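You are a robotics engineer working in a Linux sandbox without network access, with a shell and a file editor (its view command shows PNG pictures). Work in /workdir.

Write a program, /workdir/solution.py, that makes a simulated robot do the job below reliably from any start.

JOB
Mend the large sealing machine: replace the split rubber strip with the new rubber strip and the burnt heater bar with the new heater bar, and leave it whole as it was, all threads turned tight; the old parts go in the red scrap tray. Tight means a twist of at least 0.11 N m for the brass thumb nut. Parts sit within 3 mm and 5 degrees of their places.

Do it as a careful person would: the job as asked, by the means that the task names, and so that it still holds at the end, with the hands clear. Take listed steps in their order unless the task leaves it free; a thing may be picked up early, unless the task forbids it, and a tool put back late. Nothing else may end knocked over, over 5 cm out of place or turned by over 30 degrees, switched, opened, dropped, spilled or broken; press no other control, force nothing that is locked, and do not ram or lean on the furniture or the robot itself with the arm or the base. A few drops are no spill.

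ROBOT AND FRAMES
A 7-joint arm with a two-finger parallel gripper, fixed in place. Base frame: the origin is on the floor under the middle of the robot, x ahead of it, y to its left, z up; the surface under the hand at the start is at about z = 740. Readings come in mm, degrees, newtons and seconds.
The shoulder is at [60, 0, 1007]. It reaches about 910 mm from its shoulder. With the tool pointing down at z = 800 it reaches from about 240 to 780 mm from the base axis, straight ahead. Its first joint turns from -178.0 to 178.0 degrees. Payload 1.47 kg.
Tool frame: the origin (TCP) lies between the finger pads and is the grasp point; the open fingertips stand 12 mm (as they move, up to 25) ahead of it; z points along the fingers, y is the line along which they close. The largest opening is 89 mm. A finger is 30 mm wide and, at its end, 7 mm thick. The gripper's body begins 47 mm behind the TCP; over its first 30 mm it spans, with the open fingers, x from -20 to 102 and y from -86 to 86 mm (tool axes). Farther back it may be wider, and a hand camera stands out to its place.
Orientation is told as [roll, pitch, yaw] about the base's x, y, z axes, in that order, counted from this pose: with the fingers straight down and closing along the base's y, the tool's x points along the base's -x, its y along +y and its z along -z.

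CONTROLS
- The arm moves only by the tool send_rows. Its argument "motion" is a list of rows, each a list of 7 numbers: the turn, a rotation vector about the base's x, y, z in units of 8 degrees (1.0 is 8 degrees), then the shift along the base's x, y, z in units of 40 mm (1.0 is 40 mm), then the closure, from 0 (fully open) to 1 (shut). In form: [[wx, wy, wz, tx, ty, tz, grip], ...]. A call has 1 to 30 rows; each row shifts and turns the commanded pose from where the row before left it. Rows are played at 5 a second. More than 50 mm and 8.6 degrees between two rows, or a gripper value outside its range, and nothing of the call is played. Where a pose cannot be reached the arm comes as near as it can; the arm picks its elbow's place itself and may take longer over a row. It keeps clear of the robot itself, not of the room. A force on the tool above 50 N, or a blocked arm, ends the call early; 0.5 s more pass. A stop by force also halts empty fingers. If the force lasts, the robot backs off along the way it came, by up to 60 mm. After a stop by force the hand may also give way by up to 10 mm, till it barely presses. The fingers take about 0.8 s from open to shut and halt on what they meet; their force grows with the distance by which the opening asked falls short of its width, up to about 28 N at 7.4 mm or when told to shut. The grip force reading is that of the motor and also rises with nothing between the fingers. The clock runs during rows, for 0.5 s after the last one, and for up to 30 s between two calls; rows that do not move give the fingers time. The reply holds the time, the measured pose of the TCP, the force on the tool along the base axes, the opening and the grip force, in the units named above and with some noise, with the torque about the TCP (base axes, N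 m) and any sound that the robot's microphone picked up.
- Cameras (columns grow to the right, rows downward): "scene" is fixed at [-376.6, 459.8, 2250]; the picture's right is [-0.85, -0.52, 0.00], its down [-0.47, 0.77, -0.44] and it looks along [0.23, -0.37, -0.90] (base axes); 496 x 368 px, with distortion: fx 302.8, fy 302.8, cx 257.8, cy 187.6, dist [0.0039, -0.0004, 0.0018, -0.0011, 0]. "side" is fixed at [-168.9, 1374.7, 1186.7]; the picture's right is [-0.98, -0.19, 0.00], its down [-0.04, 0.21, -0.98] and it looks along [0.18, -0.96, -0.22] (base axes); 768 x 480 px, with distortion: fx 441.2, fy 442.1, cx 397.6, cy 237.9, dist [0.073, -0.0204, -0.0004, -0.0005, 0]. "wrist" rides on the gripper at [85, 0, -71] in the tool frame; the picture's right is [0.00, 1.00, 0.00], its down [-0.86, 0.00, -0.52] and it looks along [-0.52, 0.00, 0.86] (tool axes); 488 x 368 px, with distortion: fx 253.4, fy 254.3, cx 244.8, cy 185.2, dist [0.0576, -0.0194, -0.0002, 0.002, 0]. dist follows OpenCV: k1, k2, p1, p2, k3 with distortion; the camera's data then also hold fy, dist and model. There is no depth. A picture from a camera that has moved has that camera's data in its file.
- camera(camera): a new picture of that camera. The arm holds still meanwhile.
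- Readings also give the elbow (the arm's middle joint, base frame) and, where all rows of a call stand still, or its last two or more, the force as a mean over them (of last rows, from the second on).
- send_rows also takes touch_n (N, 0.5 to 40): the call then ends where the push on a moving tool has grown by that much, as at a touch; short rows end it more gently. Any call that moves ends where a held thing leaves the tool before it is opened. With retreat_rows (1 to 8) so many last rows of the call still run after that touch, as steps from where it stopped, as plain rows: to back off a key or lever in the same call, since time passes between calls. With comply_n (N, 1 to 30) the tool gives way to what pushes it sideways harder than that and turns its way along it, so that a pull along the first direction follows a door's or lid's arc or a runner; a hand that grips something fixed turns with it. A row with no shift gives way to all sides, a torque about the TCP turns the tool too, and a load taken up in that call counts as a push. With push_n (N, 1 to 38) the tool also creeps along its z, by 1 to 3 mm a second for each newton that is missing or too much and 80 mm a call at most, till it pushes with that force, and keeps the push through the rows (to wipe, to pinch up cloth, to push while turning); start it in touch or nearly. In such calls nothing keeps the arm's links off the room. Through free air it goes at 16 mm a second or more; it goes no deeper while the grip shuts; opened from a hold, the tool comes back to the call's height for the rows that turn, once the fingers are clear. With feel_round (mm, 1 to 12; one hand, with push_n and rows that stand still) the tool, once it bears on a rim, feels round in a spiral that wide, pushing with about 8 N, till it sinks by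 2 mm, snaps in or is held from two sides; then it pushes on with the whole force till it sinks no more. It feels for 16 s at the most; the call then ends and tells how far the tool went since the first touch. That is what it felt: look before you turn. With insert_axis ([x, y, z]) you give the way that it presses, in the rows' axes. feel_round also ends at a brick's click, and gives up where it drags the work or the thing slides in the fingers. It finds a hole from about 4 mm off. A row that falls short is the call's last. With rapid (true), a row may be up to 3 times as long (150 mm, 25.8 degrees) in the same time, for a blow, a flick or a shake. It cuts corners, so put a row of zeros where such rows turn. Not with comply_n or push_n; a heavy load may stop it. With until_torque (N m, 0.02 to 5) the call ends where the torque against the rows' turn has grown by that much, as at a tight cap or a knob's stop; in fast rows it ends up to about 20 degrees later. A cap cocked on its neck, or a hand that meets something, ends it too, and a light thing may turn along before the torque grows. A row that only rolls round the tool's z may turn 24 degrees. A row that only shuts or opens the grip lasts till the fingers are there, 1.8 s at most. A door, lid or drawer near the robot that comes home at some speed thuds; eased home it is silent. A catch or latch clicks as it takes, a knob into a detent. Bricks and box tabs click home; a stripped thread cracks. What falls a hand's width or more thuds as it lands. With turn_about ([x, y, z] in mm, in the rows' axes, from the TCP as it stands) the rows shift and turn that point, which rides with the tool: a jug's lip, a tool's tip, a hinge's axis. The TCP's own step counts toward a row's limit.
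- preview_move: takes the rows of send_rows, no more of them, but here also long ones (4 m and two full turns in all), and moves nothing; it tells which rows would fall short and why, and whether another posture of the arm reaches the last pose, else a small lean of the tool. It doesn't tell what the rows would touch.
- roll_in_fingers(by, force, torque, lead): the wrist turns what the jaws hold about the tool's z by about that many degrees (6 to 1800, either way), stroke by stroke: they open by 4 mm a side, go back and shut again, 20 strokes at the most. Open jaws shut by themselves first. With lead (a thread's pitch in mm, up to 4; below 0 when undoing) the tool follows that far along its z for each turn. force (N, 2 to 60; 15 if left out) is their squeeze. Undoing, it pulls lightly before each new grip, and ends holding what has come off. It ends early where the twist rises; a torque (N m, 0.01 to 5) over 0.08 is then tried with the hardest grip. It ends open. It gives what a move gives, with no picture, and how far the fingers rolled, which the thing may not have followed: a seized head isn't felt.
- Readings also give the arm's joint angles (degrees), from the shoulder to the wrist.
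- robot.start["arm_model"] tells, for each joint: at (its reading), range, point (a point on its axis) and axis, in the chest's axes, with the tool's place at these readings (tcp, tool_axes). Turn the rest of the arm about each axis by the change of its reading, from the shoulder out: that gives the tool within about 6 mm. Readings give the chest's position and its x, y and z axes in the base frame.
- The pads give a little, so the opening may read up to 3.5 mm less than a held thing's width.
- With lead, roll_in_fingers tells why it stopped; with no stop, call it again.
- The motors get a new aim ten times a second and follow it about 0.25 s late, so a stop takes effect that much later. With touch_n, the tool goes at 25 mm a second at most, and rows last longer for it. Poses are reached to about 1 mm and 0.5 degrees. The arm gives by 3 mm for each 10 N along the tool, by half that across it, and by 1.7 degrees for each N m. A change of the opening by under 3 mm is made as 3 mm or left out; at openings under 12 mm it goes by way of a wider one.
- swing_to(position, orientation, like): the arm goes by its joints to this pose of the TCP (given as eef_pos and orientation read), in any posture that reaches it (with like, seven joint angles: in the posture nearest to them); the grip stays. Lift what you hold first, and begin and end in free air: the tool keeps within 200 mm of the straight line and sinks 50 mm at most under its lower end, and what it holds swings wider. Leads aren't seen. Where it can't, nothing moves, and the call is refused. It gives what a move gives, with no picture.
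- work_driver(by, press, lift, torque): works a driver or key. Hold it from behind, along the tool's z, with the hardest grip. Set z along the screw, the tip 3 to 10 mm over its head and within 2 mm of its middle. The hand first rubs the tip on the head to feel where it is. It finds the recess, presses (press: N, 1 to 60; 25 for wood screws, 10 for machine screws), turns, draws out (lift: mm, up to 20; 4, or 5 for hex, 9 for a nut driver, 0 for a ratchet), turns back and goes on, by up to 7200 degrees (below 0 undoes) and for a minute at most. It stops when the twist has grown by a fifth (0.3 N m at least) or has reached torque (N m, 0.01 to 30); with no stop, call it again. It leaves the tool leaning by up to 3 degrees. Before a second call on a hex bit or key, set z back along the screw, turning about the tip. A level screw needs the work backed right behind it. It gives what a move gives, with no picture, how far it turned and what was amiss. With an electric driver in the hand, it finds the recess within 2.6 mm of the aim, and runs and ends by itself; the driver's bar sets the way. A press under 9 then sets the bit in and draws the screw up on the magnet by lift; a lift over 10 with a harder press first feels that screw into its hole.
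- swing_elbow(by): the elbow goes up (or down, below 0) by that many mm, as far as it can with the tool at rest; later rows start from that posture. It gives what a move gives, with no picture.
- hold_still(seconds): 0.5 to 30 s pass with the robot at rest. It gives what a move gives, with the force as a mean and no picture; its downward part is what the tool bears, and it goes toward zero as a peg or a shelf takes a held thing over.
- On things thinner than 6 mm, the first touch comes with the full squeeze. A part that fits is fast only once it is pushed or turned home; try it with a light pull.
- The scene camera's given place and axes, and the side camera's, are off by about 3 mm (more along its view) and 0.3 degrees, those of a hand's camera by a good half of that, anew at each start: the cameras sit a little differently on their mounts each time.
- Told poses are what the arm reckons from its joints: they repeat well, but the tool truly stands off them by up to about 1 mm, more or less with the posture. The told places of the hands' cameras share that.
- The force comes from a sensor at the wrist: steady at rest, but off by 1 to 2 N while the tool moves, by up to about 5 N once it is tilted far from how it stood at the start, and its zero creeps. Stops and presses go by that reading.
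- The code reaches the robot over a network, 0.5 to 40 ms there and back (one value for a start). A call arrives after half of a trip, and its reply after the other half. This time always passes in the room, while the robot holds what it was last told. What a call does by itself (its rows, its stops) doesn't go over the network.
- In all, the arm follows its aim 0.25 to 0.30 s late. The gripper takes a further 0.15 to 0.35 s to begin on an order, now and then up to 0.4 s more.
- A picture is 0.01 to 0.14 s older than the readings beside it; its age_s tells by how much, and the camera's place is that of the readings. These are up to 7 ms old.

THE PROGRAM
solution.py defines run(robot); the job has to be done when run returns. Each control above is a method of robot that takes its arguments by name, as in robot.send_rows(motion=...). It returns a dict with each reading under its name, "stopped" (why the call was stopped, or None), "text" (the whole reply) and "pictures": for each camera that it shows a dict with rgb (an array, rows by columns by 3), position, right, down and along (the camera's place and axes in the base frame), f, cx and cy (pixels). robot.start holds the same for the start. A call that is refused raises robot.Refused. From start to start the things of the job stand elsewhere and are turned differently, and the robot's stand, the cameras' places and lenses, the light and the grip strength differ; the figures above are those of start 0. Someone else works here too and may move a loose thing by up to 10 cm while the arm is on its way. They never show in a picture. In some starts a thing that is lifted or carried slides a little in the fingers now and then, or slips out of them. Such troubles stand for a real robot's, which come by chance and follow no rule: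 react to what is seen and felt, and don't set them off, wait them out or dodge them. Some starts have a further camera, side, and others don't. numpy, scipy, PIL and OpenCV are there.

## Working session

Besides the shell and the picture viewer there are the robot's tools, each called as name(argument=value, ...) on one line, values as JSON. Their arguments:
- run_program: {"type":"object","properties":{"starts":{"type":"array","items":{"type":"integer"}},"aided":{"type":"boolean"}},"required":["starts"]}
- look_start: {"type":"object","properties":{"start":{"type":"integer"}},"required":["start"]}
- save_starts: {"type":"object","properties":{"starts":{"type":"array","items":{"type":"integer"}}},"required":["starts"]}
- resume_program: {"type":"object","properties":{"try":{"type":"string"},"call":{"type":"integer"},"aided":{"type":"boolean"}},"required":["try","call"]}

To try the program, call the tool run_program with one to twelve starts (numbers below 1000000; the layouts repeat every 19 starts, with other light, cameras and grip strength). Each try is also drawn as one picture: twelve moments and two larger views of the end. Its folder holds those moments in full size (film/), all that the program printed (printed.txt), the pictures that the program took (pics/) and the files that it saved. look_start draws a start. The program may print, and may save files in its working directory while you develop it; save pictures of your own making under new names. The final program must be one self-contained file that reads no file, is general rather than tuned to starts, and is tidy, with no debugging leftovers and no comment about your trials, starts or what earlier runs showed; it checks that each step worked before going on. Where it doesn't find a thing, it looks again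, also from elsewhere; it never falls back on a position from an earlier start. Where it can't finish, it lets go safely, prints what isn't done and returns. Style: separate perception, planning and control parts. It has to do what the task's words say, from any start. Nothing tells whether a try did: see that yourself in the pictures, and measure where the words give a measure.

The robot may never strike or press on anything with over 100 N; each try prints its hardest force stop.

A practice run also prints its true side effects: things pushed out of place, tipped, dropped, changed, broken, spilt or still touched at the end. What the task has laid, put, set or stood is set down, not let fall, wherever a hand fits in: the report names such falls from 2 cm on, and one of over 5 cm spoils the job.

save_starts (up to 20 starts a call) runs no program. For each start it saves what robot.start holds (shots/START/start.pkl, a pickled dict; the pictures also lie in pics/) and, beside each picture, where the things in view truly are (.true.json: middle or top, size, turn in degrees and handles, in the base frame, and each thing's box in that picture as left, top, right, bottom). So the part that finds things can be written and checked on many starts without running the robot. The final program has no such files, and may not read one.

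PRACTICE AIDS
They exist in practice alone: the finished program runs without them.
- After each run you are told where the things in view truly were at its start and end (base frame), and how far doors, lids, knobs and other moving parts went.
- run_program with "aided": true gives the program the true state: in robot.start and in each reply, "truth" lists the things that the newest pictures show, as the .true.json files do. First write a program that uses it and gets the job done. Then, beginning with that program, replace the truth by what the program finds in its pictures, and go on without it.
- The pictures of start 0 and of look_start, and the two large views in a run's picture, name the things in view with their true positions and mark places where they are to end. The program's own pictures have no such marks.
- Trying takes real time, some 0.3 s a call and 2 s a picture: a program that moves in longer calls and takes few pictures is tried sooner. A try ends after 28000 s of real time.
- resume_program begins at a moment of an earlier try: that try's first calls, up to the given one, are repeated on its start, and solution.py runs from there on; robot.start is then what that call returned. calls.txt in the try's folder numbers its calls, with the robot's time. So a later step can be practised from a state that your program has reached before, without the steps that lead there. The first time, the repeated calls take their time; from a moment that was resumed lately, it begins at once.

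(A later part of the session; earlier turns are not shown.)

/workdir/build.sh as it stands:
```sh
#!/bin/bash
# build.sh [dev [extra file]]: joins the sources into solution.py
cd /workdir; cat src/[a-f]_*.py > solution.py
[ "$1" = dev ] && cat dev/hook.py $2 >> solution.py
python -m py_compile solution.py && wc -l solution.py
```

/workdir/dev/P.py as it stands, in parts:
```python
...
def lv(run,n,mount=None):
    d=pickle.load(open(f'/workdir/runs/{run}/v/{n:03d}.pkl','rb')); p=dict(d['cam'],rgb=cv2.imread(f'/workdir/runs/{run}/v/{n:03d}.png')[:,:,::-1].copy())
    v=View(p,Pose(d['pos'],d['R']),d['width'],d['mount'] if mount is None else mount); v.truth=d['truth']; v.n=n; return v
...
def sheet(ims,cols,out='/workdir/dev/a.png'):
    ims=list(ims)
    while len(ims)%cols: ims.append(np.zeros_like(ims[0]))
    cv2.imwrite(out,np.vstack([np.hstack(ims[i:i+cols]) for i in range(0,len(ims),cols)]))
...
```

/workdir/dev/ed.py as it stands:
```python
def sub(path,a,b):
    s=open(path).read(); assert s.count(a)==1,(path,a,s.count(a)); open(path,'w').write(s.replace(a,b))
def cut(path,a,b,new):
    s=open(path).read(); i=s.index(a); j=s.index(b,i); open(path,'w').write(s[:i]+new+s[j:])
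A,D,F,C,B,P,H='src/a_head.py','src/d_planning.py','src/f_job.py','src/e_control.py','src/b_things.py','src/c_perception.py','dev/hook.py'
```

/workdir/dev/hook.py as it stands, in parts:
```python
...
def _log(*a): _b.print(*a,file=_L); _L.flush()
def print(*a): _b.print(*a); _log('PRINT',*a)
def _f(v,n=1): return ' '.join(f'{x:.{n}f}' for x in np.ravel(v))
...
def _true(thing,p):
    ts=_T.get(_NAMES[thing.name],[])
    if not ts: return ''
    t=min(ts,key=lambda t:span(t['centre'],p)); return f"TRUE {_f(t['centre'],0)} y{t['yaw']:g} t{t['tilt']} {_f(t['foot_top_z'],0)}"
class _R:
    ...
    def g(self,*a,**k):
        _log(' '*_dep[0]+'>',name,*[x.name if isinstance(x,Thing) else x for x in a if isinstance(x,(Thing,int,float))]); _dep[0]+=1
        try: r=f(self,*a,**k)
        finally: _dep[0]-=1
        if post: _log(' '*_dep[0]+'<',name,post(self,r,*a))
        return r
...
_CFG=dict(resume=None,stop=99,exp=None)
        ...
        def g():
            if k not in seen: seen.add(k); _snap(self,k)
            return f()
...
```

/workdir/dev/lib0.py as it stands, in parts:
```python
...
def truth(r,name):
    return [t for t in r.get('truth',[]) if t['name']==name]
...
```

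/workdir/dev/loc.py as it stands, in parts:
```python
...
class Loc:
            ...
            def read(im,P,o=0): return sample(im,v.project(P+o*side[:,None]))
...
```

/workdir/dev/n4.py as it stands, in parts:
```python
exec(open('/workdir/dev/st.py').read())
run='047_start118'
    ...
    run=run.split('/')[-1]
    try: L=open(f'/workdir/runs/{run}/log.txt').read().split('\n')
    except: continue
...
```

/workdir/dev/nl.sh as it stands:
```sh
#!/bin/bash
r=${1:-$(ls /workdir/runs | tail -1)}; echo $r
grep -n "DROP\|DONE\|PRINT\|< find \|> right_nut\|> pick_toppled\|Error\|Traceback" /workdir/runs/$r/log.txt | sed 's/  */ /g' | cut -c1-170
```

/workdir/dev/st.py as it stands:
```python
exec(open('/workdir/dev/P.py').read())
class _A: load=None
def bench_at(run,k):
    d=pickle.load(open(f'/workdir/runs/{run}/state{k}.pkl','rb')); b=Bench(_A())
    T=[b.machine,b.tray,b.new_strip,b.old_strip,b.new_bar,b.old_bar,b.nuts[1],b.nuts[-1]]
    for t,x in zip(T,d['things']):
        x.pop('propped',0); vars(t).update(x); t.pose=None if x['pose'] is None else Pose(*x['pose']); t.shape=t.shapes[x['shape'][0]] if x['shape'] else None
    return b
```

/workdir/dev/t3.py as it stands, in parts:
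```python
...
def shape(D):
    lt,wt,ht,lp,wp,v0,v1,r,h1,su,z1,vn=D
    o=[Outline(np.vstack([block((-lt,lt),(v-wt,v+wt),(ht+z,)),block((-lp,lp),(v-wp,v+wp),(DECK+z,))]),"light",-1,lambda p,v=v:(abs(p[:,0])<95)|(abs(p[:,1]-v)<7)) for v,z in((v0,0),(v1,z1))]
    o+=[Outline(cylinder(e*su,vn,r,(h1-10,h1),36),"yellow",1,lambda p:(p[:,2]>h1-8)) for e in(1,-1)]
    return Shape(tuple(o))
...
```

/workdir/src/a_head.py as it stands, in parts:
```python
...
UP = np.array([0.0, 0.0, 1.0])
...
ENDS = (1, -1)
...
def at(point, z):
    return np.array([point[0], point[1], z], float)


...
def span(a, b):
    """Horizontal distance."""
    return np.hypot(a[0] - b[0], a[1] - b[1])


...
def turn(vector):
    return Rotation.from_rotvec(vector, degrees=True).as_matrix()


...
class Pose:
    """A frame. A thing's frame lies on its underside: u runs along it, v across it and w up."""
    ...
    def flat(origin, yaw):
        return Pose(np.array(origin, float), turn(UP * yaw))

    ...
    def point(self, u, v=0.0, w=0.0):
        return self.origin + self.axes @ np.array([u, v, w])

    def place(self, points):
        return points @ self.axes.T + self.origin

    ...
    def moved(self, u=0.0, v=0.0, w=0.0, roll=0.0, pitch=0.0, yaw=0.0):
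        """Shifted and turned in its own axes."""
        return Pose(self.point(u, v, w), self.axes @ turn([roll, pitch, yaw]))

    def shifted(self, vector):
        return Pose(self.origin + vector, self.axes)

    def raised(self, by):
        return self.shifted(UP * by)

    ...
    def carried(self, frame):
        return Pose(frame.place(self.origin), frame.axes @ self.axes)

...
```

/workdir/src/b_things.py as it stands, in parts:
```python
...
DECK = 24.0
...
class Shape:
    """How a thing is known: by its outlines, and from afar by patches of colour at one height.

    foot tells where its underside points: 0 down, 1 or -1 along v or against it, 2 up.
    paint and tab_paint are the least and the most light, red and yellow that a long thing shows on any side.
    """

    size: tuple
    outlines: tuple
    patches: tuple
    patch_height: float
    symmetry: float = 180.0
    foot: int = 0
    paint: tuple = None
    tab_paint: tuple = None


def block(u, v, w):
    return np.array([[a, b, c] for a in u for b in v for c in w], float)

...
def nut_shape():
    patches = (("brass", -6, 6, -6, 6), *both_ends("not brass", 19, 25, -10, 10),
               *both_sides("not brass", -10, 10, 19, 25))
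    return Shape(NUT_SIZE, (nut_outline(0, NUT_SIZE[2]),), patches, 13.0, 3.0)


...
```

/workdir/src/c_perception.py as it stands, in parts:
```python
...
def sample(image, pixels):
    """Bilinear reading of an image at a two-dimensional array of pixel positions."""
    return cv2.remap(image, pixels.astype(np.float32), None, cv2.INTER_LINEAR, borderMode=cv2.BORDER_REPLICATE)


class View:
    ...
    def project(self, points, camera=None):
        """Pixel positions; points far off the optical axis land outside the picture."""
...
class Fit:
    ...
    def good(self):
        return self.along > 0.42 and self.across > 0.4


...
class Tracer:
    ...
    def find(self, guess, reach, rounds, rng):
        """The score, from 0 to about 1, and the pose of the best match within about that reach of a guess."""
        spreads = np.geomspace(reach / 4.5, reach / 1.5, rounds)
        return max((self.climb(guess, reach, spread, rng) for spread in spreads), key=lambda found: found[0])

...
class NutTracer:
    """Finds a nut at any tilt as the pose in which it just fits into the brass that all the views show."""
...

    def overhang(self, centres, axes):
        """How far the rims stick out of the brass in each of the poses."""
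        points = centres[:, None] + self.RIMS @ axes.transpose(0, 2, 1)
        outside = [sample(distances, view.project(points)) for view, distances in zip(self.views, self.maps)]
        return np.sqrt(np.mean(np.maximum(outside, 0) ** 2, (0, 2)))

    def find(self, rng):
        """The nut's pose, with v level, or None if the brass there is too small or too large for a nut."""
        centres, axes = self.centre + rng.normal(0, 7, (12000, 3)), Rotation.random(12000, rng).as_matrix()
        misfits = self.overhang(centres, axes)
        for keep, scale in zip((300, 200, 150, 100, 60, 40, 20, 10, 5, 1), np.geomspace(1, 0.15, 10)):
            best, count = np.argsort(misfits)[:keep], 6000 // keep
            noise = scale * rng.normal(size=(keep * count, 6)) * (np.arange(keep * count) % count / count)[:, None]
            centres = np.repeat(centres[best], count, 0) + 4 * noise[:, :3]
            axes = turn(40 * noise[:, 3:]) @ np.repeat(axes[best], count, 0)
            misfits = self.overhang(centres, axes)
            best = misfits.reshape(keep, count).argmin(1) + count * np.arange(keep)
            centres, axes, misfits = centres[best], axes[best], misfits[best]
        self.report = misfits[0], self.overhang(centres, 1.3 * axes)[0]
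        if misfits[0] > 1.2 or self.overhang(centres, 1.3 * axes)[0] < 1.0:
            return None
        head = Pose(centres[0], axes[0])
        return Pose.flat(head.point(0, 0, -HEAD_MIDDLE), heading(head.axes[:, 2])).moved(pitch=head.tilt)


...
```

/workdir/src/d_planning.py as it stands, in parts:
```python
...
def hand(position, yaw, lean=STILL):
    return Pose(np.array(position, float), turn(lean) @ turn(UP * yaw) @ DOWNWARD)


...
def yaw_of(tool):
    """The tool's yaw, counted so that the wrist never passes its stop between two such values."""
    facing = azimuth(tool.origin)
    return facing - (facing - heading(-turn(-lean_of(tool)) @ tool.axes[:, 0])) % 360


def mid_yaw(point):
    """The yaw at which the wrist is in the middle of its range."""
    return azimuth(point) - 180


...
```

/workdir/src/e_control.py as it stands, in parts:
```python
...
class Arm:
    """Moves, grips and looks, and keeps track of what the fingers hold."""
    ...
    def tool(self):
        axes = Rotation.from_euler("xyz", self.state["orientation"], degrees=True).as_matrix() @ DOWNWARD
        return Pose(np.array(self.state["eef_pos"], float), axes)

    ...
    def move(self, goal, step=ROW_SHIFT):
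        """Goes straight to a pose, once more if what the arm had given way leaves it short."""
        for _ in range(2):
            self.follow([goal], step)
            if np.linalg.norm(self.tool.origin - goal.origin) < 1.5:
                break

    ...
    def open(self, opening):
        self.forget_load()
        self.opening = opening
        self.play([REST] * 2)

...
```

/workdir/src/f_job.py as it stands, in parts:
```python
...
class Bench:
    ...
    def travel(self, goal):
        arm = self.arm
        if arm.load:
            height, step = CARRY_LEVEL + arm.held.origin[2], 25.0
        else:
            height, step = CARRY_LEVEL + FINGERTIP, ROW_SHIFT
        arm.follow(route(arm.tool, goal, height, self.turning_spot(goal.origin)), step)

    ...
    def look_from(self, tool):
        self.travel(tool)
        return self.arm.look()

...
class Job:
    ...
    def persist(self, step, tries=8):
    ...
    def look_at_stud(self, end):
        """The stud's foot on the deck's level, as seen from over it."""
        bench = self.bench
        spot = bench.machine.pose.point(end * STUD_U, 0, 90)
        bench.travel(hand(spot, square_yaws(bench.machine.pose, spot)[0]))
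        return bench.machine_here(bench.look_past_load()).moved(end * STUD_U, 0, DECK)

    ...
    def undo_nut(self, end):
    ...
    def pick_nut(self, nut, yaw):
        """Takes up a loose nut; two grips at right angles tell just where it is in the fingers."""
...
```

```bash
cd /workdir; python - <<'E'
exec(open('dev/ed.py').read())
sub(B,'''    paint and tab_paint are the least and the most light, red and yellow that a long thing shows on any side.
''','''    paint and tab_paint are the least and the most light, red and yellow that a long thing shows on any side.
    least_share is how much of the outlines, along the thing and across it, a view has to bear out.
''')
sub(B,'''    tab_paint: tuple = None


def block''','''    tab_paint: tuple = None
    least_share: tuple = (0.42, 0.4)


def block''')
sub(B,'patches, 13.0, 3.0)','patches, 13.0, 3.0, least_share=(0.66, 0.6))')
sub(P,'return self.along > 0.42 and self.across > 0.4','return self.along > self.shape.least_share[0] and self.across > self.shape.least_share[1]')
E
cat > dev/nutexp.py <<'E'
# drops nuts on purpose (development only)
import random as _rd
def _nutexp(job):
    arm,b=job.arm,job.bench; R=_rd.Random(_CFG.get('seed',1)); m=b.machine.pose
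    try:
      for i in range(_CFG.get('n',4)):
        end=R.choice(ENDS); nut=b.nuts[end]
        job.look_at_stud(end)
        job.pick_nut(nut,mid_yaw(nut.pose.origin)+R.uniform(-90,90))
        u,v=R.uniform(118,132),R.uniform(8,50); pitch=R.choice(_CFG.get('pitches',(35,45,60))); yaw=mid_yaw(nut.pose.origin)+R.uniform(-100,100)
        if R.random()<_CFG.get('table',0): u,v=R.uniform(175,190),R.uniform(30,100)
        p=m.point(end*u,v,DECK+20+9); arm.move(arm.tool.raised(30))
        up=hand(p+UP*40,yaw); b.travel(up); g=up.moved(pitch=pitch); g=g.shifted(p-arm.held.carried(g).point(0,0,9))
        arm.move(g,step=15); arm.open(30); nut.lost=True; arm.move(arm.tool.raised(30)); arm.move(up)
        _log('DROP',i,end,f'{u:.0f} {v:.0f} pitch {pitch} yaw {yaw:.0f}',_true(nut,p))
        job.persist(lambda:job.undo_nut(end),tries=_CFG.get('tries',2))
        b.look_from(hand(nut.pose.point(0,0,80),yaw_of(arm.tool)))
        _log('DONE',i,_f(nut.pose.origin),_true(nut,nut.pose.origin))
    except Trouble as t: _log('PRINT FAILED',t)
_CFG['exp']=_nutexp
_pl=Arm.play
def _capped(self,*a,**k):
    if _cnt[0]>_CFG.get('cap',1500): raise RuntimeError('cap')
    return _pl(self,*a,**k)
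Arm.play=_capped
E
cp dev/nutexp.py dev/e1.py; echo "_CFG.update(resume=('036_start118',9),n=2,seed=1,cap=900)" >> dev/e1.py; ./build.sh dev dev/e1.py
```

```text
2109 solution.py
```

resume_program(try="036_start118", call=312, aided=true)

```text
start 118: the program crashed; ended at 1720 s after 590 calls; force stops 0; side effects: none; picture: runs/048_start118/film.png
truly, at the start (base frame, mm): large vacuum sealer middle [433.0, 287.0, 758.0], turned -93.0 degrees; new heater bar middle [650.0, 238.0, 746.0], turned -84.0 degrees; brass thumb nut middle [410.0, 410.0, 773.0], turned -93.0 degrees; brass thumb nut middle [399.0, 166.0, 773.0], turned -93.0 degrees; foam ring middle [447.0, 286.0, 768.0], turned -93.0 degrees; foam ring middle [523.0, 283.0, 768.0], turned -93.0 degrees; new rubber strip middle [696.0, 205.0, 747.0], turned -88.0 degrees; split rubber strip middle [564.0, 281.0, 767.0], turned -93.0 degrees; burnt heater bar middle [405.0, 288.0, 767.0], turned -93.0 degrees; scrap top [536.0, -91.0, 744.0], turned -80.0 degrees; large sealer lid middle [536.0, 282.0, 752.0], turned to 180.0 degrees (shut 0.0, open 180.0); red scrap tray middle [536.0, -91.0, 751.0], turned -80.0 degrees; leaflet middle [827.0, 91.0, 873.0], turned -91.0 degrees; white card box lid flap middle [513.0, 469.0, 741.0], turned to 0.0 degrees (shut 90.0, open 0.0)
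truly, at the end (base frame, mm): large vacuum sealer middle [432.0, 287.0, 758.0], turned -93.0 degrees; new heater bar middle [404.0, 289.0, 767.0], turned -93.0 degrees; brass thumb nut middle [452.0, 410.0, 773.0], turned 155.0 degrees; brass thumb nut middle [558.0, 157.0, 773.0], turned -13.0 degrees; foam ring middle [446.0, 286.0, 768.0], turned -93.0 degrees; foam ring middle [522.0, 283.0, 768.0], turned -93.0 degrees; new rubber strip middle [564.0, 280.0, 767.0], turned -93.0 degrees; split rubber strip middle [529.0, -65.0, 751.0], turned -170.0 degrees; burnt heater bar middle [535.0, -93.0, 750.0], turned -170.0 degrees; scrap top [536.0, -90.0, 744.0], turned -80.0 degrees; large sealer lid middle [536.0, 282.0, 752.0], turned to 180.0 degrees (shut 0.0, open 180.0); leaflet middle [827.0, 91.0, 873.0], turned -91.0 degrees; red scrap tray middle [536.0, -90.0, 751.0], turned -80.0 degrees; white card box lid flap middle [513.0, 469.0, 741.0], turned to 0.0 degrees (shut 90.0, open 0.0); white card box left lid wing middle [604.0, 548.0, 741.0], turned to 0.0 degrees (shut 90.0, open 0.0); green carton middle [683.0, 540.0, 748.0], turned -85.0 degrees
truly, parts that move: large sealer lid turns from 0 (shut) to 180 (open) degrees: 180 at the start, 180 to 180 on the way, 180 at the end; white card box lid flap turns from 90 (shut) to 0 (open) degrees: 0 at the start, 0 to 0 on the way, 0 at the end; white card box right lid wing turns from 90 (shut) to 0 (open) degrees: 0 at the start, 0 to 0 on the way, 0 at the end; white card box right back ear turns from 90 (shut) to 0 (open) degrees: 0 at the start, 0 to 0 on the way, 0 at the end; white card box lid turns from 90 (shut) to 0 (open) degrees: 0 at the start, 0 to 0 on the way, 0 at the end; white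 card box left lid wing turns from 90 (shut) to 0 (open) degrees: 0 at the start, 0 to 0 on the way, 0 at the end; white card box left back ear turns from 90 (shut) to 0 (open) degrees: 0 at the start, 0 to 0 on the way, 0 at the end; speaker volume knob turns from 0 (shut) to 270 (open) degrees: 0 at the start, 0 to 0 on the way, 0 at the end
    ~~~~^^^^^^^^^^^
  File "solution.py", line 1981, in run
    job.persist(steps[0][1])
    ~~~~~~~~~~~^^^^^^^^^^^^^
  File "solution.py", line 1490, in persist
    return step()
  File "solution.py", line 2075, in <lambda>
    if _CFG['exp']: return [('experiment',lambda:_CFG['exp'](self))]
                                                 ~~~~~~~~~~~^^^^^^
  File "solution.py", line 2099, in _nutexp
    job.persist(lambda:job.undo_nut(end),tries=_CFG.get('tries',2))
    ~~~~~~~~~~~^^^^^^^^^^^^^^^^^^^^^^^^^^^^^^^^^^^^^^^^^^^^^^^^^^^^
  File "solution.py", line 1490, in persist
    return step()
  File "solution.py", line 2099, in <lambda>
    job.persist(lambda:job.undo_nut(end),tries=_CFG.get('tries',2))
                       ~~~~~~~~~~~~^^^^^
  File "solution.py", line 2024, in g
    try: r=f(self,*a,**k)
           ~^^^^^^^^^^^^^
  File "solution.py", line 1829, in undo_nut
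    self.recover_nut(end)
    ~~~~~~~~~~~~~~~~^^^^^
  File "solution.py", line 2024, in g
    try: r=f(self,*a,**k)
           ~^^^^^^^^^^^^^
  File "solution.py", line 1841, in recover_nut
    self.bench.find(nut)
    ~~~~~~~~~~~~~~~^^^^^
  File "solution.py", line 2024, in g
    try: r=f(self,*a,**k)
           ~^^^^^^^^^^^^^
  File "solution.py", line 1385, in find
    if self.spot(thing, views, BENCH_CENTRE, BENCH_RADIUS):
       ~~~~~~~~~^^^^^^^^^^^^^^^^^^^^^^^^^^^^^^^^^^^^^^^^^^
  File "solution.py", line 1354, in spot
    return any(self.trace_nut(thing, pose) for _, pose in sorted(guesses, key=lambda guess: -guess[0])[:3])
  File "solution.py", line 1354, in <genexpr>
    return any(self.trace_nut(thing, pose) for _, pose in sorted(guesses, key=lambda guess: -guess[0])[:3])
               ~~~~~~~~~~~~~~^^^^^^^^^^^^^
  File "solution.py", line 1360, in trace_nut
    views = [self.look_from(tool) for tool in nut_views(guess.origin, self.arm.tool)]
             ~~~~~~~~~~~~~~^^^^^^
  File "solution.py", line 1289, in look_from
    self.travel(tool)
    ~~~~~~~~~~~^^^^^^
  File "solution.py", line 1275, in travel
    arm.follow(route(arm.tool, goal, height, self.turning_spot(goal.origin)), step)
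    ~~~~~~~~~~^^^^^^^^^^^^^^^^^^^^^^^^^^^^^^^^^^^^^^^^^^^^^^^^^^^^^^^^^^^^^^^^^^^^^
  File "solution.py", line 1143, in follow
    return self.play(steps, **stops)
           ~~~~~~~~~^^^^^^^^^^^^^^^^
  File "solution.py", line 2106, in _capped
    if _cnt[0]>_CFG.get('cap',1500): raise RuntimeError('cap')
                                     ^^^^^^^^^^^^^^^^^^^^^^^^^
RuntimeError: cap
```

```bash
cd /workdir; dev/nl.sh | head -40
```

```text
048_start118
38:DROP 0 1 129 11 pitch 35 yaw -158 TRUE 405 156 774 y109 t58 758 789
60: < find 0.50 2.90 mid 404.8 156.8 773.3 tilt 57 head -157 TRUE 405 156 774 y109 t58 758 789
61: > pick_toppled_nut thumb nut
70: > right_nut thumb nut
98: < find 0.74 3.23 mid 558.7 157.3 774.1 tilt 59 head 86 TRUE 558 157 774 y-7 t58 758 789
99: > pick_toppled_nut thumb nut
107: > right_nut thumb nut
134: < find 1.33 3.45 none TRUE 558 157 773 y-13 t0 764 783
150: < find 2.65 4.60 none TRUE 558 157 773 y-13 t0 764 783
166: < find 6.96 8.60 none TRUE 558 157 773 y-13 t0 764 783
187: < find 1.34 3.36 none TRUE 558 157 773 y-13 t0 764 783
203: < find 2.66 4.58 none TRUE 558 157 773 y-13 t0 764 783
219: < find 7.18 8.76 none TRUE 558 157 773 y-13 t0 764 783
239: < find 1.40 3.44 none TRUE 558 157 773 y-13 t0 764 783
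255: < find 2.66 4.56 none TRUE 558 157 773 y-13 t0 764 783
271: < find 4.96 6.77 none TRUE 452 410 773 y155 t0 764 783
304: < find 1.34 3.44 none TRUE 558 157 773 y-13 t0 764 783
320: < find 3.00 5.14 none TRUE 452 410 773 y155 t0 764 783
336: < find 2.73 4.69 none TRUE 558 157 773 y-13 t0 764 783
378: < find 1.37 3.28 none TRUE 558 157 773 y-13 t0 764 783
396: < find 1.87 2.97 none TRUE 452 410 773 y155 t0 764 783
412: < find 2.71 4.64 none TRUE 558 157 773 y-13 t0 764 783
413:PRINT Trouble: the thumb nut was not found.
436: < find 1.38 3.39 none TRUE 558 157 773 y-13 t0 764 783
452: < find 2.63 4.55 none TRUE 558 157 773 y-13 t0 764 783
468: < find 6.65 8.22 none TRUE 558 157 773 y-13 t0 764 783
489: < find 1.38 3.43 none TRUE 558 157 773 y-13 t0 764 783
505: < find 2.63 4.53 none TRUE 558 157 773 y-13 t0 764 783
521: < find 7.09 8.48 none TRUE 558 157 773 y-13 t0 764 783
541: < find 1.37 3.38 none TRUE 558 157 773 y-13 t0 764 783
557: < find 2.62 4.52 none TRUE 558 157 773 y-13 t0 764 783
573: < find 3.82 4.57 none TRUE 452 410 773 y155 t0 764 783
606: < find 1.36 3.32 none TRUE 558 157 773 y-13 t0 764 783
622: < find 3.05 5.13 none TRUE 452 410 773 y155 t0 764 783
638: < find 2.71 4.65 none TRUE 558 157 773 y-13 t0 764 783
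676:Traceback (most recent call last):
732: if _cnt[0]>_CFG.get('cap',1500): raise RuntimeError('cap')
734:RuntimeError: cap
```

```bash
cd /workdir; sed -n 60,135p runs/048_start118/log.txt | sed 's/  */ /g' | cut -c1-200
cat > dev/n5.py <<'E'
exec(open('/workdir/dev/st.py').read())
run=sys.argv[1]; ims=[]
_o=NutTracer.overhang
def oh(self,c,a):
    r=_o(self,c,a)
    if len(c)>1: self.last=(c[r.argmin()],a[r.argmin()])
    return r
NutTracer.overhang=oh
for a in map(int,sys.argv[2:]):
    V=[lv(run,n) for n in range(a,a+4)]; g=np.mean([v.tool.origin for v in V],0); t=min(V[0].truth['brass thumb nut'],key=lambda t:span(t['centre'],g))
    T=NutTracer(V,Pose.flat(at(g,764 if t['centre'][2]>758 else 740),0)); r=T.find(np.random.default_rng(0)); h=Pose(*T.last); print(a,T.report,h.point(0,0,-3.5),h.tilt,t)
    for v,m in zip(V,T.maps):
        x,y=v.project(h.origin).round().astype(int); r=40; S=3
        im=(255*(v.rgb[:,:,::-1]/255)**.7).astype(np.uint8)
        def crop(a):
            a=cv2.copyMakeBorder(a,r,r,r,r,0); a=cv2.resize(a[y:y+2*r,x:x+2*r],None,fx=S,fy=S,interpolation=cv2.INTER_CUBIC)
            for p in v.project(h.place(T.RIMS)): cv2.circle(a,tuple(int(k) for k in ((p-(x-r,y-r)+.5)*S-.5).round()),1,(255,0,0),-1)
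            return a
        ims.append(np.hstack([crop(im),crop(np.dstack([np.uint8((m<0)*255)]*3))]))
sheet(ims,4)
E
```

```text
 < find 0.50 2.90 mid 404.8 156.8 773.3 tilt 57 head -157 TRUE 405 156 774 y109 t58 758 789
 > pick_toppled_nut thumb nut
 . #354 2r d[0.0 0.0 0.0] t644 p 389.5 140.6 817.5 o -0.1 0.0 71.0 F 0.2 0.0 0.2 T 0.00 0.03 0.00 w 25.9 q7 131 
 . #355 26r d[12.6 15.0 -0.5] t650 p 402.9 155.5 817.1 o 0.1 -0.1 -157.8 F 0.3 0.2 0.1 T -0.03 0.05 0.00 w 25.9 q7 2 
 . #356 2r d[-0.8 0.1 0.9] t650 p 401.4 156.1 818.2 o 0.1 -0.1 -157.3 F 0.2 0.1 0.1 T 0.00 0.02 0.01 w 25.9 q7 2 
 . #357 4r d[0.7 -0.5 -0.2] t652 p 401.8 155.5 817.3 o 0.2 0.4 -157.3 F 0.1 0.1 0.2 T -0.01 0.02 0.01 w 25.9 q7 2 
 . #358 13r d[0.0 0.0 -17.3] touch t655 p 402.2 155.3 801.0 o 0.1 0.4 -157.3 F 0.0 0.1 0.4 T 0.01 0.03 0.02 w 25.9 q7 2 stopped in row 13: the force on the tool chan 
 . #359 2r d[0.0 0.0 0.8] t656 p 402.0 155.6 801.9 o 0.2 0.4 -157.3 F 0.3 0.0 0.1 T 0.01 0.04 0.01 w 25.9 q7 2 
 . #360 2r d[0.0 0.0 0.0] t657 p 402.1 155.2 802.8 o 0.2 0.4 -157.3 F 0.4 -1.6 2.3 T -0.01 0.01 0.01 w 20.9 q7 2 
 . #361 5r d[0.0 0.0 20.0] t659 p 401.9 155.4 821.8 o 0.1 0.4 -157.3 F -0.1 -0.2 -0.2 T 0.03 -0.01 0.01 w 20.9 q7 2 TRUE 405 156 793 y109 t58 778 808
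 > right_nut thumb nut
 . #362 30r d[156.8 2.9 11.9] t666 p 558.8 157.8 834.4 o 0.1 -0.1 87.6 F 0.1 0.0 -0.3 T 0.02 0.02 0.01 w 20.9 q7 112 TRUE 558 154 805 y-7 t58 790 820
 . #363 2r d[0.1 3.4 -11.4] t666 p 559.1 161.7 822.7 o 0.2 -0.1 87.1 F 0.2 0.1 -0.3 T 0.00 0.04 0.01 w 20.9 q7 113 TRUE 558 158 793 y-7 t58 778 808
 . #364 2r d[-0.2 -0.5 -14.7] t667 p 558.7 160.9 807.8 o -0.3 0.2 87.1 F 0.1 0.1 -0.4 T 0.00 0.01 0.01 w 20.9 q7 114 TRUE 558 157 778 y-7 t58 763 794
 . #365 10r d[0.0 0.0 -8.8] touch t669 p 559.2 160.9 803.0 o -0.3 0.2 87.1 F 0.2 0.0 0.2 T 0.01 0.02 0.02 w 20.9 q7 114 stopped in row 7: the force on the tool chang TRUE 558 157 774 y-7 t58 758 789
 . #366 2r d[0.0 0.0 0.0] t671 p 559.1 160.9 803.0 o -0.3 0.2 87.1 F 0.2 0.0 0.0 T 0.02 0.03 0.02 w 25.6 q7 114 
 . #367 6r d[0.0 0.0 30.0] t672 p 559.1 161.1 833.3 o -0.3 0.2 87.1 F 0.3 0.2 0.1 T -0.02 0.05 0.01 w 25.6 q7 114 
 . #368 2r d[-0.4 -2.8 0.4] t674 p 559.0 158.1 833.3 o -0.1 -0.3 87.5 F 0.3 0.1 0.0 T -0.02 0.04 0.01 w 25.6 q7 112 
 > find thumb nut
 . #369 30r d[-114.3 128.8 0.0] t680 p 444.4 287.1 833.6 o 0.3 0.2 -97.3 F 0.2 0.2 0.0 T -0.02 0.03 0.01 w 25.6 q7 -37 
 . #370 14r d[90.3 -196.0 126.7] t683 p 534.2 91.6 960.3 o 0.1 0.1 -73.4 F 0.2 -0.1 0.2 T 0.02 0.04 0.01 w 25.6 q7 -94 
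 . #371 2r d[0.0 0.0 0.0] t684 p 534.2 91.7 960.2 o 0.1 0.1 -73.4 F 0.4 -0.1 0.2 T 0.02 0.06 0.01 w 25.6 q7 -94 
 view 9
 . #373 2r d[0.0 0.0 0.0] t685 p 534.2 91.7 960.3 o 0.1 0.1 -73.4 F 0.2 -0.1 0.2 T 0.02 0.04 0.00 w 25.6 q7 -94 
 . #374 2r d[0.0 0.0 0.0] t687 p 534.2 91.7 960.2 o 0.1 0.1 -73.4 F 0.2 -0.1 0.2 T 0.02 0.03 0.01 w 60.5 q7 -94 
 . #375 24r d[2.4 78.1 -143.2] t692 p 536.2 169.1 816.9 o -0.1 0.0 -27.4 F 0.1 -0.1 0.1 T 0.02 0.02 0.01 w 60.5 q7 -117 
 . #376 2r d[0.0 0.0 0.0] t693 p 536.1 169.1 816.9 o -0.1 0.0 -27.4 F 0.1 0.0 0.1 T 0.02 0.02 0.01 w 60.5 q7 -117 
 view 10
 . #378 28r d[34.2 11.4 0.1] t700 p 570.6 180.4 817.2 o -0.1 0.2 -117.3 F 0.2 0.0 0.1 T 0.01 0.03 0.00 w 60.5 q7 -34 
 . #379 2r d[0.0 0.0 0.0] t700 p 570.6 180.3 817.1 o -0.1 0.2 -117.3 F 0.2 -0.1 0.0 T 0.02 0.03 0.00 w 60.5 q7 -34 
 view 11
 . #381 29r d[10.4 -33.5 -0.1] t707 p 581.0 147.1 816.4 o 0.1 0.1 152.7 F 0.2 0.0 -0.1 T 0.01 0.04 0.00 w 60.5 q7 48 
 . #382 2r d[0.0 0.0 0.0] t708 p 581.0 147.1 816.5 o 0.1 0.1 152.7 F 0.2 -0.1 -0.2 T 0.02 0.03 0.01 w 60.5 q7 48 
 view 12
 . #384 29r d[-33.7 -11.0 0.5] t714 p 547.5 136.4 817.0 o 0.2 -0.1 62.3 F 0.6 0.0 -0.1 T 0.01 0.07 0.00 w 60.5 q7 132 
 . #385 2r d[0.0 0.0 0.0] t715 p 547.3 136.3 816.8 o 0.2 -0.1 62.3 F 0.1 -0.2 -0.2 T 0.04 0.02 0.01 w 60.5 q7 132 
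 view 13
 > find
 < find 0.74 3.23 mid 558.7 157.3 774.1 tilt 59 head 86 TRUE 558 157 774 y-7 t58 758 789
 > pick_toppled_nut thumb nut
 . #387 2r d[0.0 0.0 0.0] t718 p 547.3 136.3 816.8 o 0.2 -0.1 62.3 F 0.1 0.0 -0.1 T 0.01 0.02 0.01 w 25.6 q7 132 
 . #388 30r d[-102.6 150.6 0.2] t725 p 444.5 286.3 817.4 o 0.1 0.0 -125.3 F 0.1 -0.1 -0.1 T 0.01 0.01 0.01 w 25.6 q7 -9 
 . #389 13r d[114.8 -117.6 0.0] t728 p 559.5 168.8 817.4 o 0.0 0.3 -93.9 F 0.3 0.0 -0.1 T 0.01 0.04 0.01 w 25.6 q7 -57 
 . #390 2r d[-0.0 0.5 -0.9] t729 p 559.2 169.7 816.4 o -0.3 -0.4 -93.9 F 0.0 -0.3 -0.1 T 0.05 0.00 0.01 w 25.6 q7 -56 
 . #391 13r d[0.0 0.0 -17.9] touch t732 p 559.8 170.0 798.8 o -0.3 -0.4 -93.9 F 0.0 -0.1 0.1 T 0.02 0.00 0.01 w 25.6 q7 -55 
 . #392 2r d[0.0 0.0 0.0] t734 p 559.7 170.0 798.9 o -0.3 -0.4 -93.4 F -0.1 -0.1 0.2 T 0.01 0.01 0.01 w 20.9 q7 -55 
 . #393 5r d[0.0 0.0 20.0] t735 p 559.3 169.8 818.2 o -0.3 -0.4 -93.4 F 0.1 0.0 -0.5 T 0.01 0.00 0.00 w 20.9 q7 -56 TRUE 557 157 793 y-8 t58 777 808
 > right_nut thumb nut
 . #394 6r d[-0.6 -11.5 15.5] t737 p 558.7 158.2 834.1 o 0.0 0.3 -92.8 F 0.0 0.0 -0.5 T 0.01 0.01 0.00 w 20.9 q7 -60 TRUE 557 145 809 y-8 t58 793 824
 . #395 9r d[-0.7 -15.1 -18.4] t739 p 558.3 143.1 815.6 o 0.2 59.1 -92.8 F 0.4 -0.3 -0.6 T 0.12 0.03 0.02 w 20.9 q7 -122 TRUE 558 157 792 y-13 t2 782 802
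 . #396 2r d[-0.3 -0.0 -14.9] t740 p 557.9 142.5 800.9 o -0.1 59.0 -92.9 F 0.4 -0.3 -0.5 T 0.09 0.03 0.03 w 20.9 q7 -123 TRUE 558 156 777 y-13 t2 768 787
 . #397 11r d[0.0 0.0 -9.2] touch t742 p 557.6 142.7 797.1 o -0.1 59.1 -92.9 F 0.1 -0.2 0.2 T 0.10 -0.01 -0.03 w 20.9 q7 -124 stopped in row 7: the force on the tool chang TRUE 558 157 774 y-13 t2 764
 . #398 2r d[0.0 0.0 0.0] t744 p 557.6 142.7 797.1 o -0.1 59.1 -92.9 F 0.2 -0.2 -0.2 T 0.11 0.01 0.00 w 25.9 q7 -124 
 . #399 6r d[0.0 0.0 30.0] t745 p 557.6 142.7 827.2 o -0.1 59.0 -92.9 F 0.1 -0.4 -0.3 T 0.13 0.01 -0.02 w 25.9 q7 -121 
 . #400 9r d[1.1 15.6 6.5] t748 p 558.7 158.1 833.3 o -0.2 0.2 -92.7 F 0.1 0.0 -0.1 T 0.01 0.01 0.00 w 25.9 q7 -60 
 > find thumb nut
 . #401 9r d[-23.4 -60.0 126.7] t750 p 534.7 98.6 960.5 o 0.2 0.1 -72.4 F 0.3 0.0 -0.1 T 0.01 0.04 0.00 w 25.9 q7 -94 
 . #402 2r d[0.0 0.0 0.0] t751 p 534.7 98.6 960.4 o 0.2 0.1 -72.5 F 0.3 0.0 0.0 T 0.00 0.05 0.00 w 25.9 q7 -94 
 view 14
 . #404 2r d[0.0 0.0 0.0] t752 p 534.7 98.6 960.4 o 0.2 0.1 -72.5 F 0.3 0.1 -0.1 T -0.01 0.04 0.00 w 25.9 q7 -94 
 . #405 2r d[0.0 0.0 0.0] t754 p 534.7 98.6 960.4 o 0.2 0.1 -72.5 F 0.2 0.1 0.0 T -0.01 0.03 0.00 w 59.9 q7 -94 
 . #406 24r d[1.4 70.7 -143.4] t759 p 536.2 168.6 816.3 o -0.2 -0.1 -27.3 F 0.1 0.0 0.0 T 0.00 0.02 0.00 w 59.9 q7 -117 
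 . #407 2r d[0.0 0.0 0.0] t760 p 536.2 168.6 816.3 o -0.2 -0.1 -27.3 F 0.1 0.0 -0.1 T 0.01 0.01 0.00 w 59.9 q7 -117 
 view 15
 . #409 28r d[33.6 11.4 0.7] t766 p 569.2 180.1 817.3 o 0.0 0.1 -117.3 F 0.3 0.1 -0.1 T -0.01 0.04 0.00 w 59.9 q7 -33 
 . #410 2r d[0.0 0.0 0.0] t767 p 569.2 180.1 817.3 o 0.0 0.1 -117.4 F 0.1 0.1 0.0 T 0.00 0.01 0.00 w 59.9 q7 -33 
 view 16
 . #412 29r d[11.3 -33.8 -0.3] t774 p 581.0 146.4 816.4 o 0.1 -0.1 152.6 F 0.0 0.2 -0.1 T -0.03 0.01 0.01 w 59.9 q7 48 
 . #413 2r d[0.0 0.0 0.0] t774 p 580.9 146.4 816.6 o 0.1 -0.1 152.5 F 0.0 0.1 0.0 T -0.01 -0.01 0.01 w 59.9 q7 48 
 view 17
 . #415 29r d[-34.1 -10.8 0.4] t781 p 547.3 135.5 817.2 o 0.0 0.0 62.6 F -0.1 0.1 -0.1 T -0.01 -0.02 0.00 w 59.9 q7 132 
 . #416 2r d[0.0 0.0 0.0] t782 p 547.3 135.6 817.2 o 0.0 0.0 62.6 F 0.0 0.2 0.1 T -0.02 0.00 0.00 w 59.9 q7 132 
 view 18
 > find
 < find 1.33 3.45 none TRUE 558 157 773 y-13 t0 764 783
 . #418 2r d[0.0 0.0 0.0] t784 p 547.3 135.5 817.2 o 0.0 0.0 62.6 F -0.1 0.2 -0.1 T -0.03 -0.02 0.01 w 59.9 q7 132 
```

```bash
cd /workdir; python dev/n5.py 048_start118 5 10 15
```

```text
5 (np.float32(0.50545037), np.float32(2.9202025)) [404.89 156.73 773.34] 57.13730484584944 {'name': 'brass thumb nut', 'centre': [405.0, 156.0, 774.0], 'size': [21.0, 21.0, 19.0], 'yaw': 109.0, 'tilt': 58, 'foot_top_z': [758.0, 789.0]}
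10 (np.float32(0.7437956), np.float32(3.2450588)) [558.72 157.23 774.08] 59.537261108355835 {'name': 'brass thumb nut', 'centre': [558.0, 157.0, 774.0], 'size': [21.0, 21.0, 19.0], 'yaw': -7.0, 'tilt': 58, 'foot_top_z': [758.0, 789.0]}
15 (np.float32(1.3335866), np.float32(3.4594593)) [560.17 157.59 775.87] 53.24124499976078 {'name': 'brass thumb nut', 'centre': [558.0, 157.0, 773.0], 'size': [21.0, 21.0, 19.0], 'yaw': -13.0, 'tilt': 0, 'foot_top_z': [764.0, 783.0]}
```

View /workdir/dev/a.png

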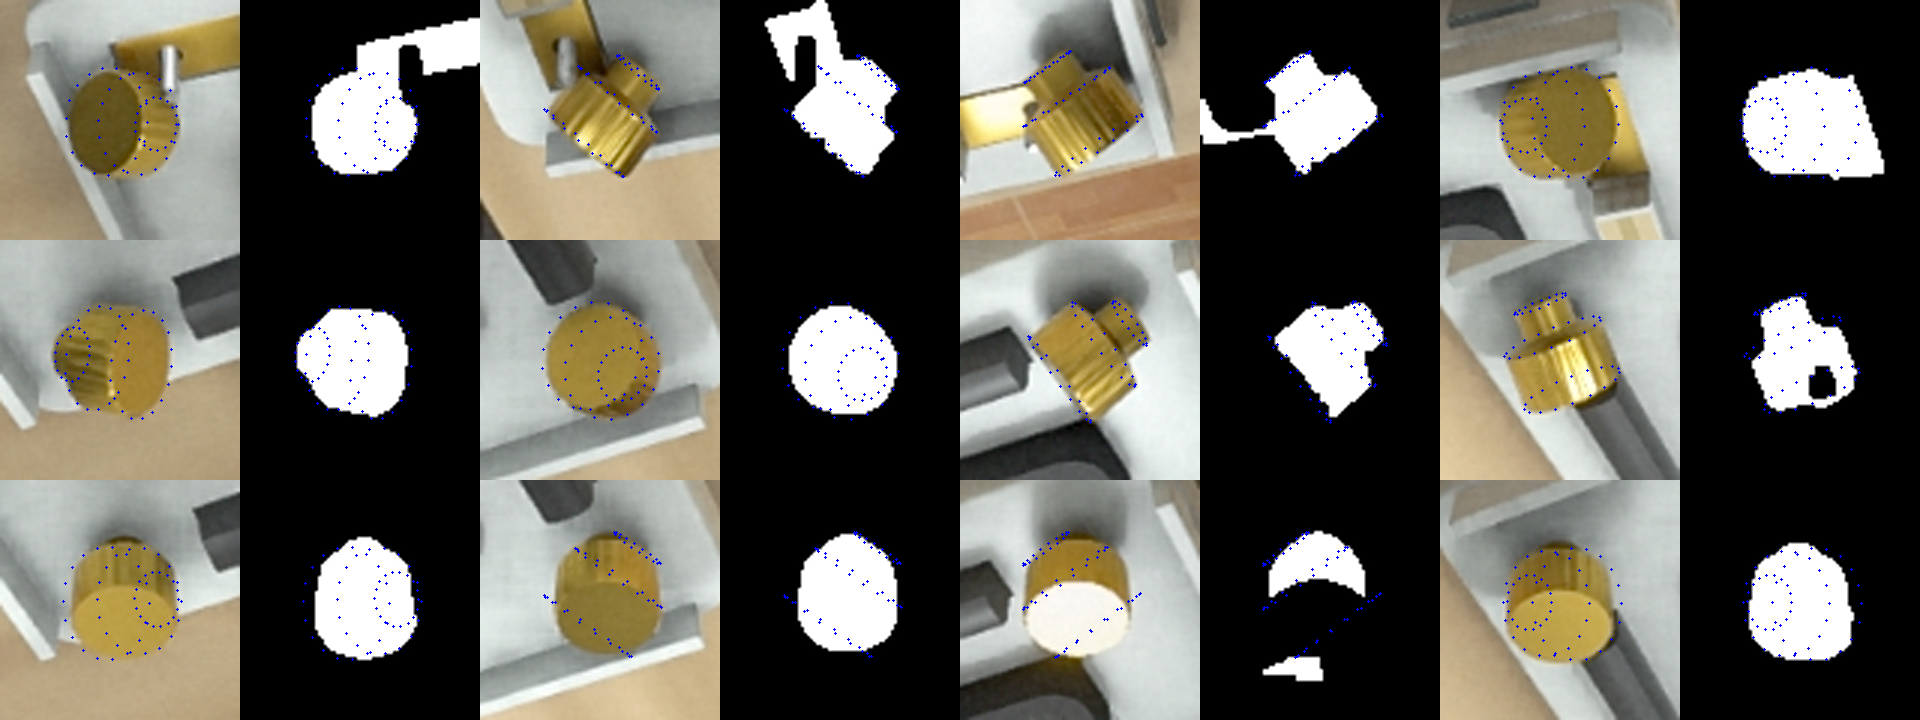

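```bash
cd /workdir; python - <<'E'
exec(open('dev/ed.py').read())
cut(P,'    def overhang(self, centres, axes):','        head = Pose(centres[0], axes[0])','''    def overhangs(self, centres, axes):
        """How far the rims stick out of the brass, for each view and each of the poses."""
        points = centres[:, None] + self.RIMS @ axes.transpose(0, 2, 1)
        outside = [sample(distances, view.project(points)) for view, distances in zip(self.views, self.maps)]
        return np.sqrt(np.mean(np.maximum(outside, 0) ** 2, 2))

    def misfit(self, centres, axes):
        """A measure that one view cannot spoil, as the nut's face may glare white in it."""
        return np.log(self.overhangs(centres, axes) ** 2 + 0.5).sum(0)

    def find(self, rng):
        """The nut's pose, with v level, or None if the brass there is too small or too large for a nut."""
        centres, axes = self.centre + rng.normal(0, 7, (12000, 3)), Rotation.random(12000, rng).as_matrix()
        misfits = self.misfit(centres, axes)
        for keep, scale in zip((300, 200, 150, 100, 60, 40, 20, 10, 5, 1), np.geomspace(1, 0.15, 10)):
            best, count = np.argsort(misfits)[:keep], 6000 // keep
            noise = scale * rng.normal(size=(keep * count, 6)) * (np.arange(keep * count) % count / count)[:, None]
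            centres = np.repeat(centres[best], count, 0) + 4 * noise[:, :3]
            axes = turn(40 * noise[:, 3:]) @ np.repeat(axes[best], count, 0)
            misfits = self.misfit(centres, axes)
            best = misfits.reshape(keep, count).argmin(1) + count * np.arange(keep)
            centres, axes, misfits = centres[best], axes[best], misfits[best]
        exact, enlarged = (np.sort(self.overhangs(centres, scale * axes), 0)[-2, 0] for scale in (1.0, 1.3))
        self.report = exact, enlarged
        if exact > 1.3 or enlarged < 1.3:
            return None
''')
E
cat > dev/n6.py <<'E'
exec(open('/workdir/dev/st.py').read())
import re
from multiprocessing import Pool
def one(x):
    run,a=x
    V=[lv(run,n) for n in range(a-3,a+1)]; g=np.mean([v.tool.origin for v in V],0); t=min(V[0].truth['brass thumb nut'],key=lambda t:span(t['centre'],g))
    T=NutTracer(V,Pose.flat(at(g,764 if t['centre'][2]>758 else 740),0)); r=T.find(np.random.default_rng(0))
    return f"{run} {a-3} d{span(g,t['centre']):.0f} {np.array(T.report)} "+(f"err {r.point(0,0,9)-t['centre']} tilt {r.tilt:.0f}/{t['tilt']}" if r else '')
J=[]
for run in sys.argv[1:]:
    n=0;k=0
    for l in open(f'/workdir/runs/{run}/log.txt'):
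        if l.strip().startswith('view'): n=int(l.split()[-1])
        if l.strip().startswith('< find ') and k<18: J.append((run,n)); k+=1
with Pool(4) as p: print(*p.map(one,J),sep='\n')
E
nproc; python dev/n6.py 048_start118 047_start118
```

```text
2Traceback (most recent call last):
  File "/workdir/dev/n6.py", line 13, in <module>
    if l.strip().startswith('view'): n=int(l.split()[-1])
                                       ~~~^^^^^^^^^^^^^^^
ValueError: invalid literal for int() with base 10: 'self.arm.tool)]'
```

```bash
cd /workdir; sed -i "s/startswith('view')/startswith('view ')/; s/Pool(4)/Pool(2)/" dev/n6.py; python dev/n6.py 048_start118 047_start118
```

```text
048_start118 5 d11 [0.53 2.99] err [-0.19  0.79 -0.69] tilt 58/58
048_start118 10 d1 [0.76 3.2 ] err [ 0.78  0.15 -0.07] tilt 60/58
048_start118 15 d1 [0.58 3.2 ] err [0.79 0.03 0.65] tilt 3/0
048_start118 19 d154 [2.85 4.76] 
048_start118 23 d184 [5.15 6.59] 
048_start118 28 d1 [0.58 3.2 ] err [0.65 0.61 0.91] tilt 2/0
048_start118 32 d154 [2.98 4.89] 
048_start118 36 d183 [5.99 7.69] 
048_start118 41 d3 [0.59 3.16] err [0.29 1.36 0.55] tilt 2/0
048_start118 45 d154 [2.97 4.93] 
048_start118 49 d141 [5.88 6.41] 
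048_start118 58 d1 [0.59 3.18] err [0.46 0.91 0.85] tilt 3/0
048_start118 62 d49 [3.03 5.21] 
048_start118 66 d159 [3.05 4.76] 
048_start118 78 d2 [0.55 3.11] err [-0.59  0.22 -2.73] tilt 3/0
048_start118 82 d64 [0.   0.67] 
048_start118 86 d159 [3.01 4.76] 
048_start118 91 d2 [0.55 3.11] err [-0.75  0.28 -2.83] tilt 2/0
047_start118 5 d11 [0.65 3.01] err [ 0.67  1.32 -0.45] tilt 56/55
047_start118 9 d188 [0.8  1.45] err [ -20.69 -141.65   26.32] tilt 146/55
047_start118 13 d171 [6.93 7.92] 
047_start118 18 d11 [0.62 3.  ] err [ 0.37  0.54 -0.94] tilt 56/55
047_start118 22 d187 [5.41 5.44] 
047_start118 26 d208 [10.68 11.86] 
047_start118 31 d8 [0.62 2.93] err [ 0.14 -0.08 -2.28] tilt 57/55
047_start118 35 d102 [1.85 2.26] 
047_start118 44 d6 [0.62 2.98] err [ 0.04 -0.22 -2.16] tilt 56/55
047_start118 48 d49 [3.36 5.71] 
047_start118 60 d8 [0.58 3.08] err [-0.11 -0.07 -2.41] tilt 56/55
047_start118 64 d45 [2.98 5.22] 
047_start118 68 d529 [0.  0.5] 
047_start118 73 d11 [0.64 3.  ] err [ 0.02 -0.08 -2.3 ] tilt 56/55
047_start118 77 d189 [7.72 8.89] 
047_start118 81 d191 [0.19 1.68] err [-108.36 -138.6    14.24] tilt 122/55
047_start118 86 d11 [0.64 2.95] err [ 0.13  0.06 -2.06] tilt 57/55
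047_start118 90 d188 [7.08 8.46] 
```

```bash
cd /workdir; for v in 58 78; do grep -B2 -A9 "view $v\$" runs/048_start118/log.txt | sed 's/  */ /g' | cut -c1-130; echo; done; python dev/n5.py 048_start118 58 78 91 2>&1 | tail -3
```

```text
 . #558 1r d[0.0 0.0 0.0] t1054 p 535.8 169.3 816.9 o 0.0 0.0 -27.3 F 0.7 0.3 0.2 T -0.03 0.11 0.01 w 59.9 q7 -139 
 . #559 2r d[0.0 0.0 0.0] t1054 p 535.8 169.2 816.9 o 0.0 0.0 -27.3 F 0.7 0.2 0.1 T -0.02 0.11 0.01 w 59.9 q7 -139 
 view 58
 . #561 28r d[33.7 11.0 0.1] t1061 p 569.9 180.2 816.7 o -0.2 -0.1 -117.6 F 0.6 0.2 0.2 T -0.03 0.09 0.01 w 59.9 q7 -55 
 . #562 2r d[0.0 0.0 0.0] t1062 p 569.8 180.2 816.7 o -0.2 -0.1 -117.6 F 0.6 0.2 0.1 T -0.03 0.09 0.01 w 59.9 q7 -55 
 view 59
 . #564 29r d[10.4 -33.7 0.3] t1068 p 580.2 146.5 816.8 o 0.1 0.1 152.9 F 0.5 0.1 0.2 T -0.02 0.09 0.01 w 59.9 q7 25 
 . #565 2r d[0.0 0.0 0.0] t1069 p 580.1 146.5 816.9 o 0.1 0.1 152.9 F 0.6 0.1 0.1 T -0.02 0.10 0.01 w 59.9 q7 25 
 view 60
 . #567 29r d[-33.6 -10.7 0.1] t1076 p 546.7 135.5 816.9 o -0.1 -0.2 62.6 F 0.6 0.2 0.3 T -0.03 0.10 0.01 w 59.9 q7 108 
 . #568 2r d[0.0 0.0 0.0] t1076 p 546.7 135.5 817.0 o -0.1 -0.2 62.6 F 0.7 0.3 0.3 T -0.04 0.11 0.01 w 59.9 q7 108 
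 view 61

 . #626 3r d[0.0 0.0 0.0] t1184 p 532.9 169.4 817.7 o -0.3 0.2 -27.4 F 0.6 0.1 0.0 T -0.02 0.10 0.02 w 59.9 q7 -110 
 . #627 2r d[0.0 0.0 0.0] t1185 p 532.9 169.4 817.7 o -0.3 0.2 -27.4 F 0.6 0.1 0.1 T -0.02 0.10 0.02 w 59.9 q7 -110 
 view 78
 . #629 28r d[34.6 10.8 -0.7] t1191 p 567.5 180.8 816.3 o 0.0 0.0 -117.3 F 0.3 0.1 0.2 T -0.02 0.06 0.01 w 59.9 q7 -18 
 . #630 2r d[0.0 0.0 0.0] t1192 p 567.5 180.8 816.3 o 0.0 0.0 -117.3 F 0.4 0.2 0.3 T -0.02 0.08 0.01 w 59.9 q7 -18 
 view 79
 . #632 29r d[10.7 -34.3 0.7] t1199 p 578.5 146.1 817.3 o 0.4 -0.1 152.7 F 0.5 0.0 0.3 T -0.01 0.08 0.01 w 59.9 q7 67 
 . #633 2r d[0.0 0.0 0.0] t1200 p 578.6 146.0 817.3 o 0.4 -0.1 152.7 F 0.4 0.2 0.2 T -0.03 0.06 0.00 w 59.9 q7 67 
 view 80
 . #635 29r d[-34.1 -10.2 -0.3] t1206 p 544.4 135.6 817.2 o -0.1 0.1 62.8 F 0.4 0.2 0.1 T -0.03 0.08 0.02 w 59.9 q7 151 
 . #636 2r d[0.0 0.0 0.0] t1207 p 544.4 135.7 817.2 o -0.1 0.1 62.8 F 0.3 0.1 0.2 T -0.01 0.06 0.01 w 59.9 q7 151 
 view 81

    _o=NutTracer.overhang
       ^^^^^^^^^^^^^^^^^^
AttributeError: type object 'NutTracer' has no attribute 'overhang'. Did you mean: 'overhangs'?
```

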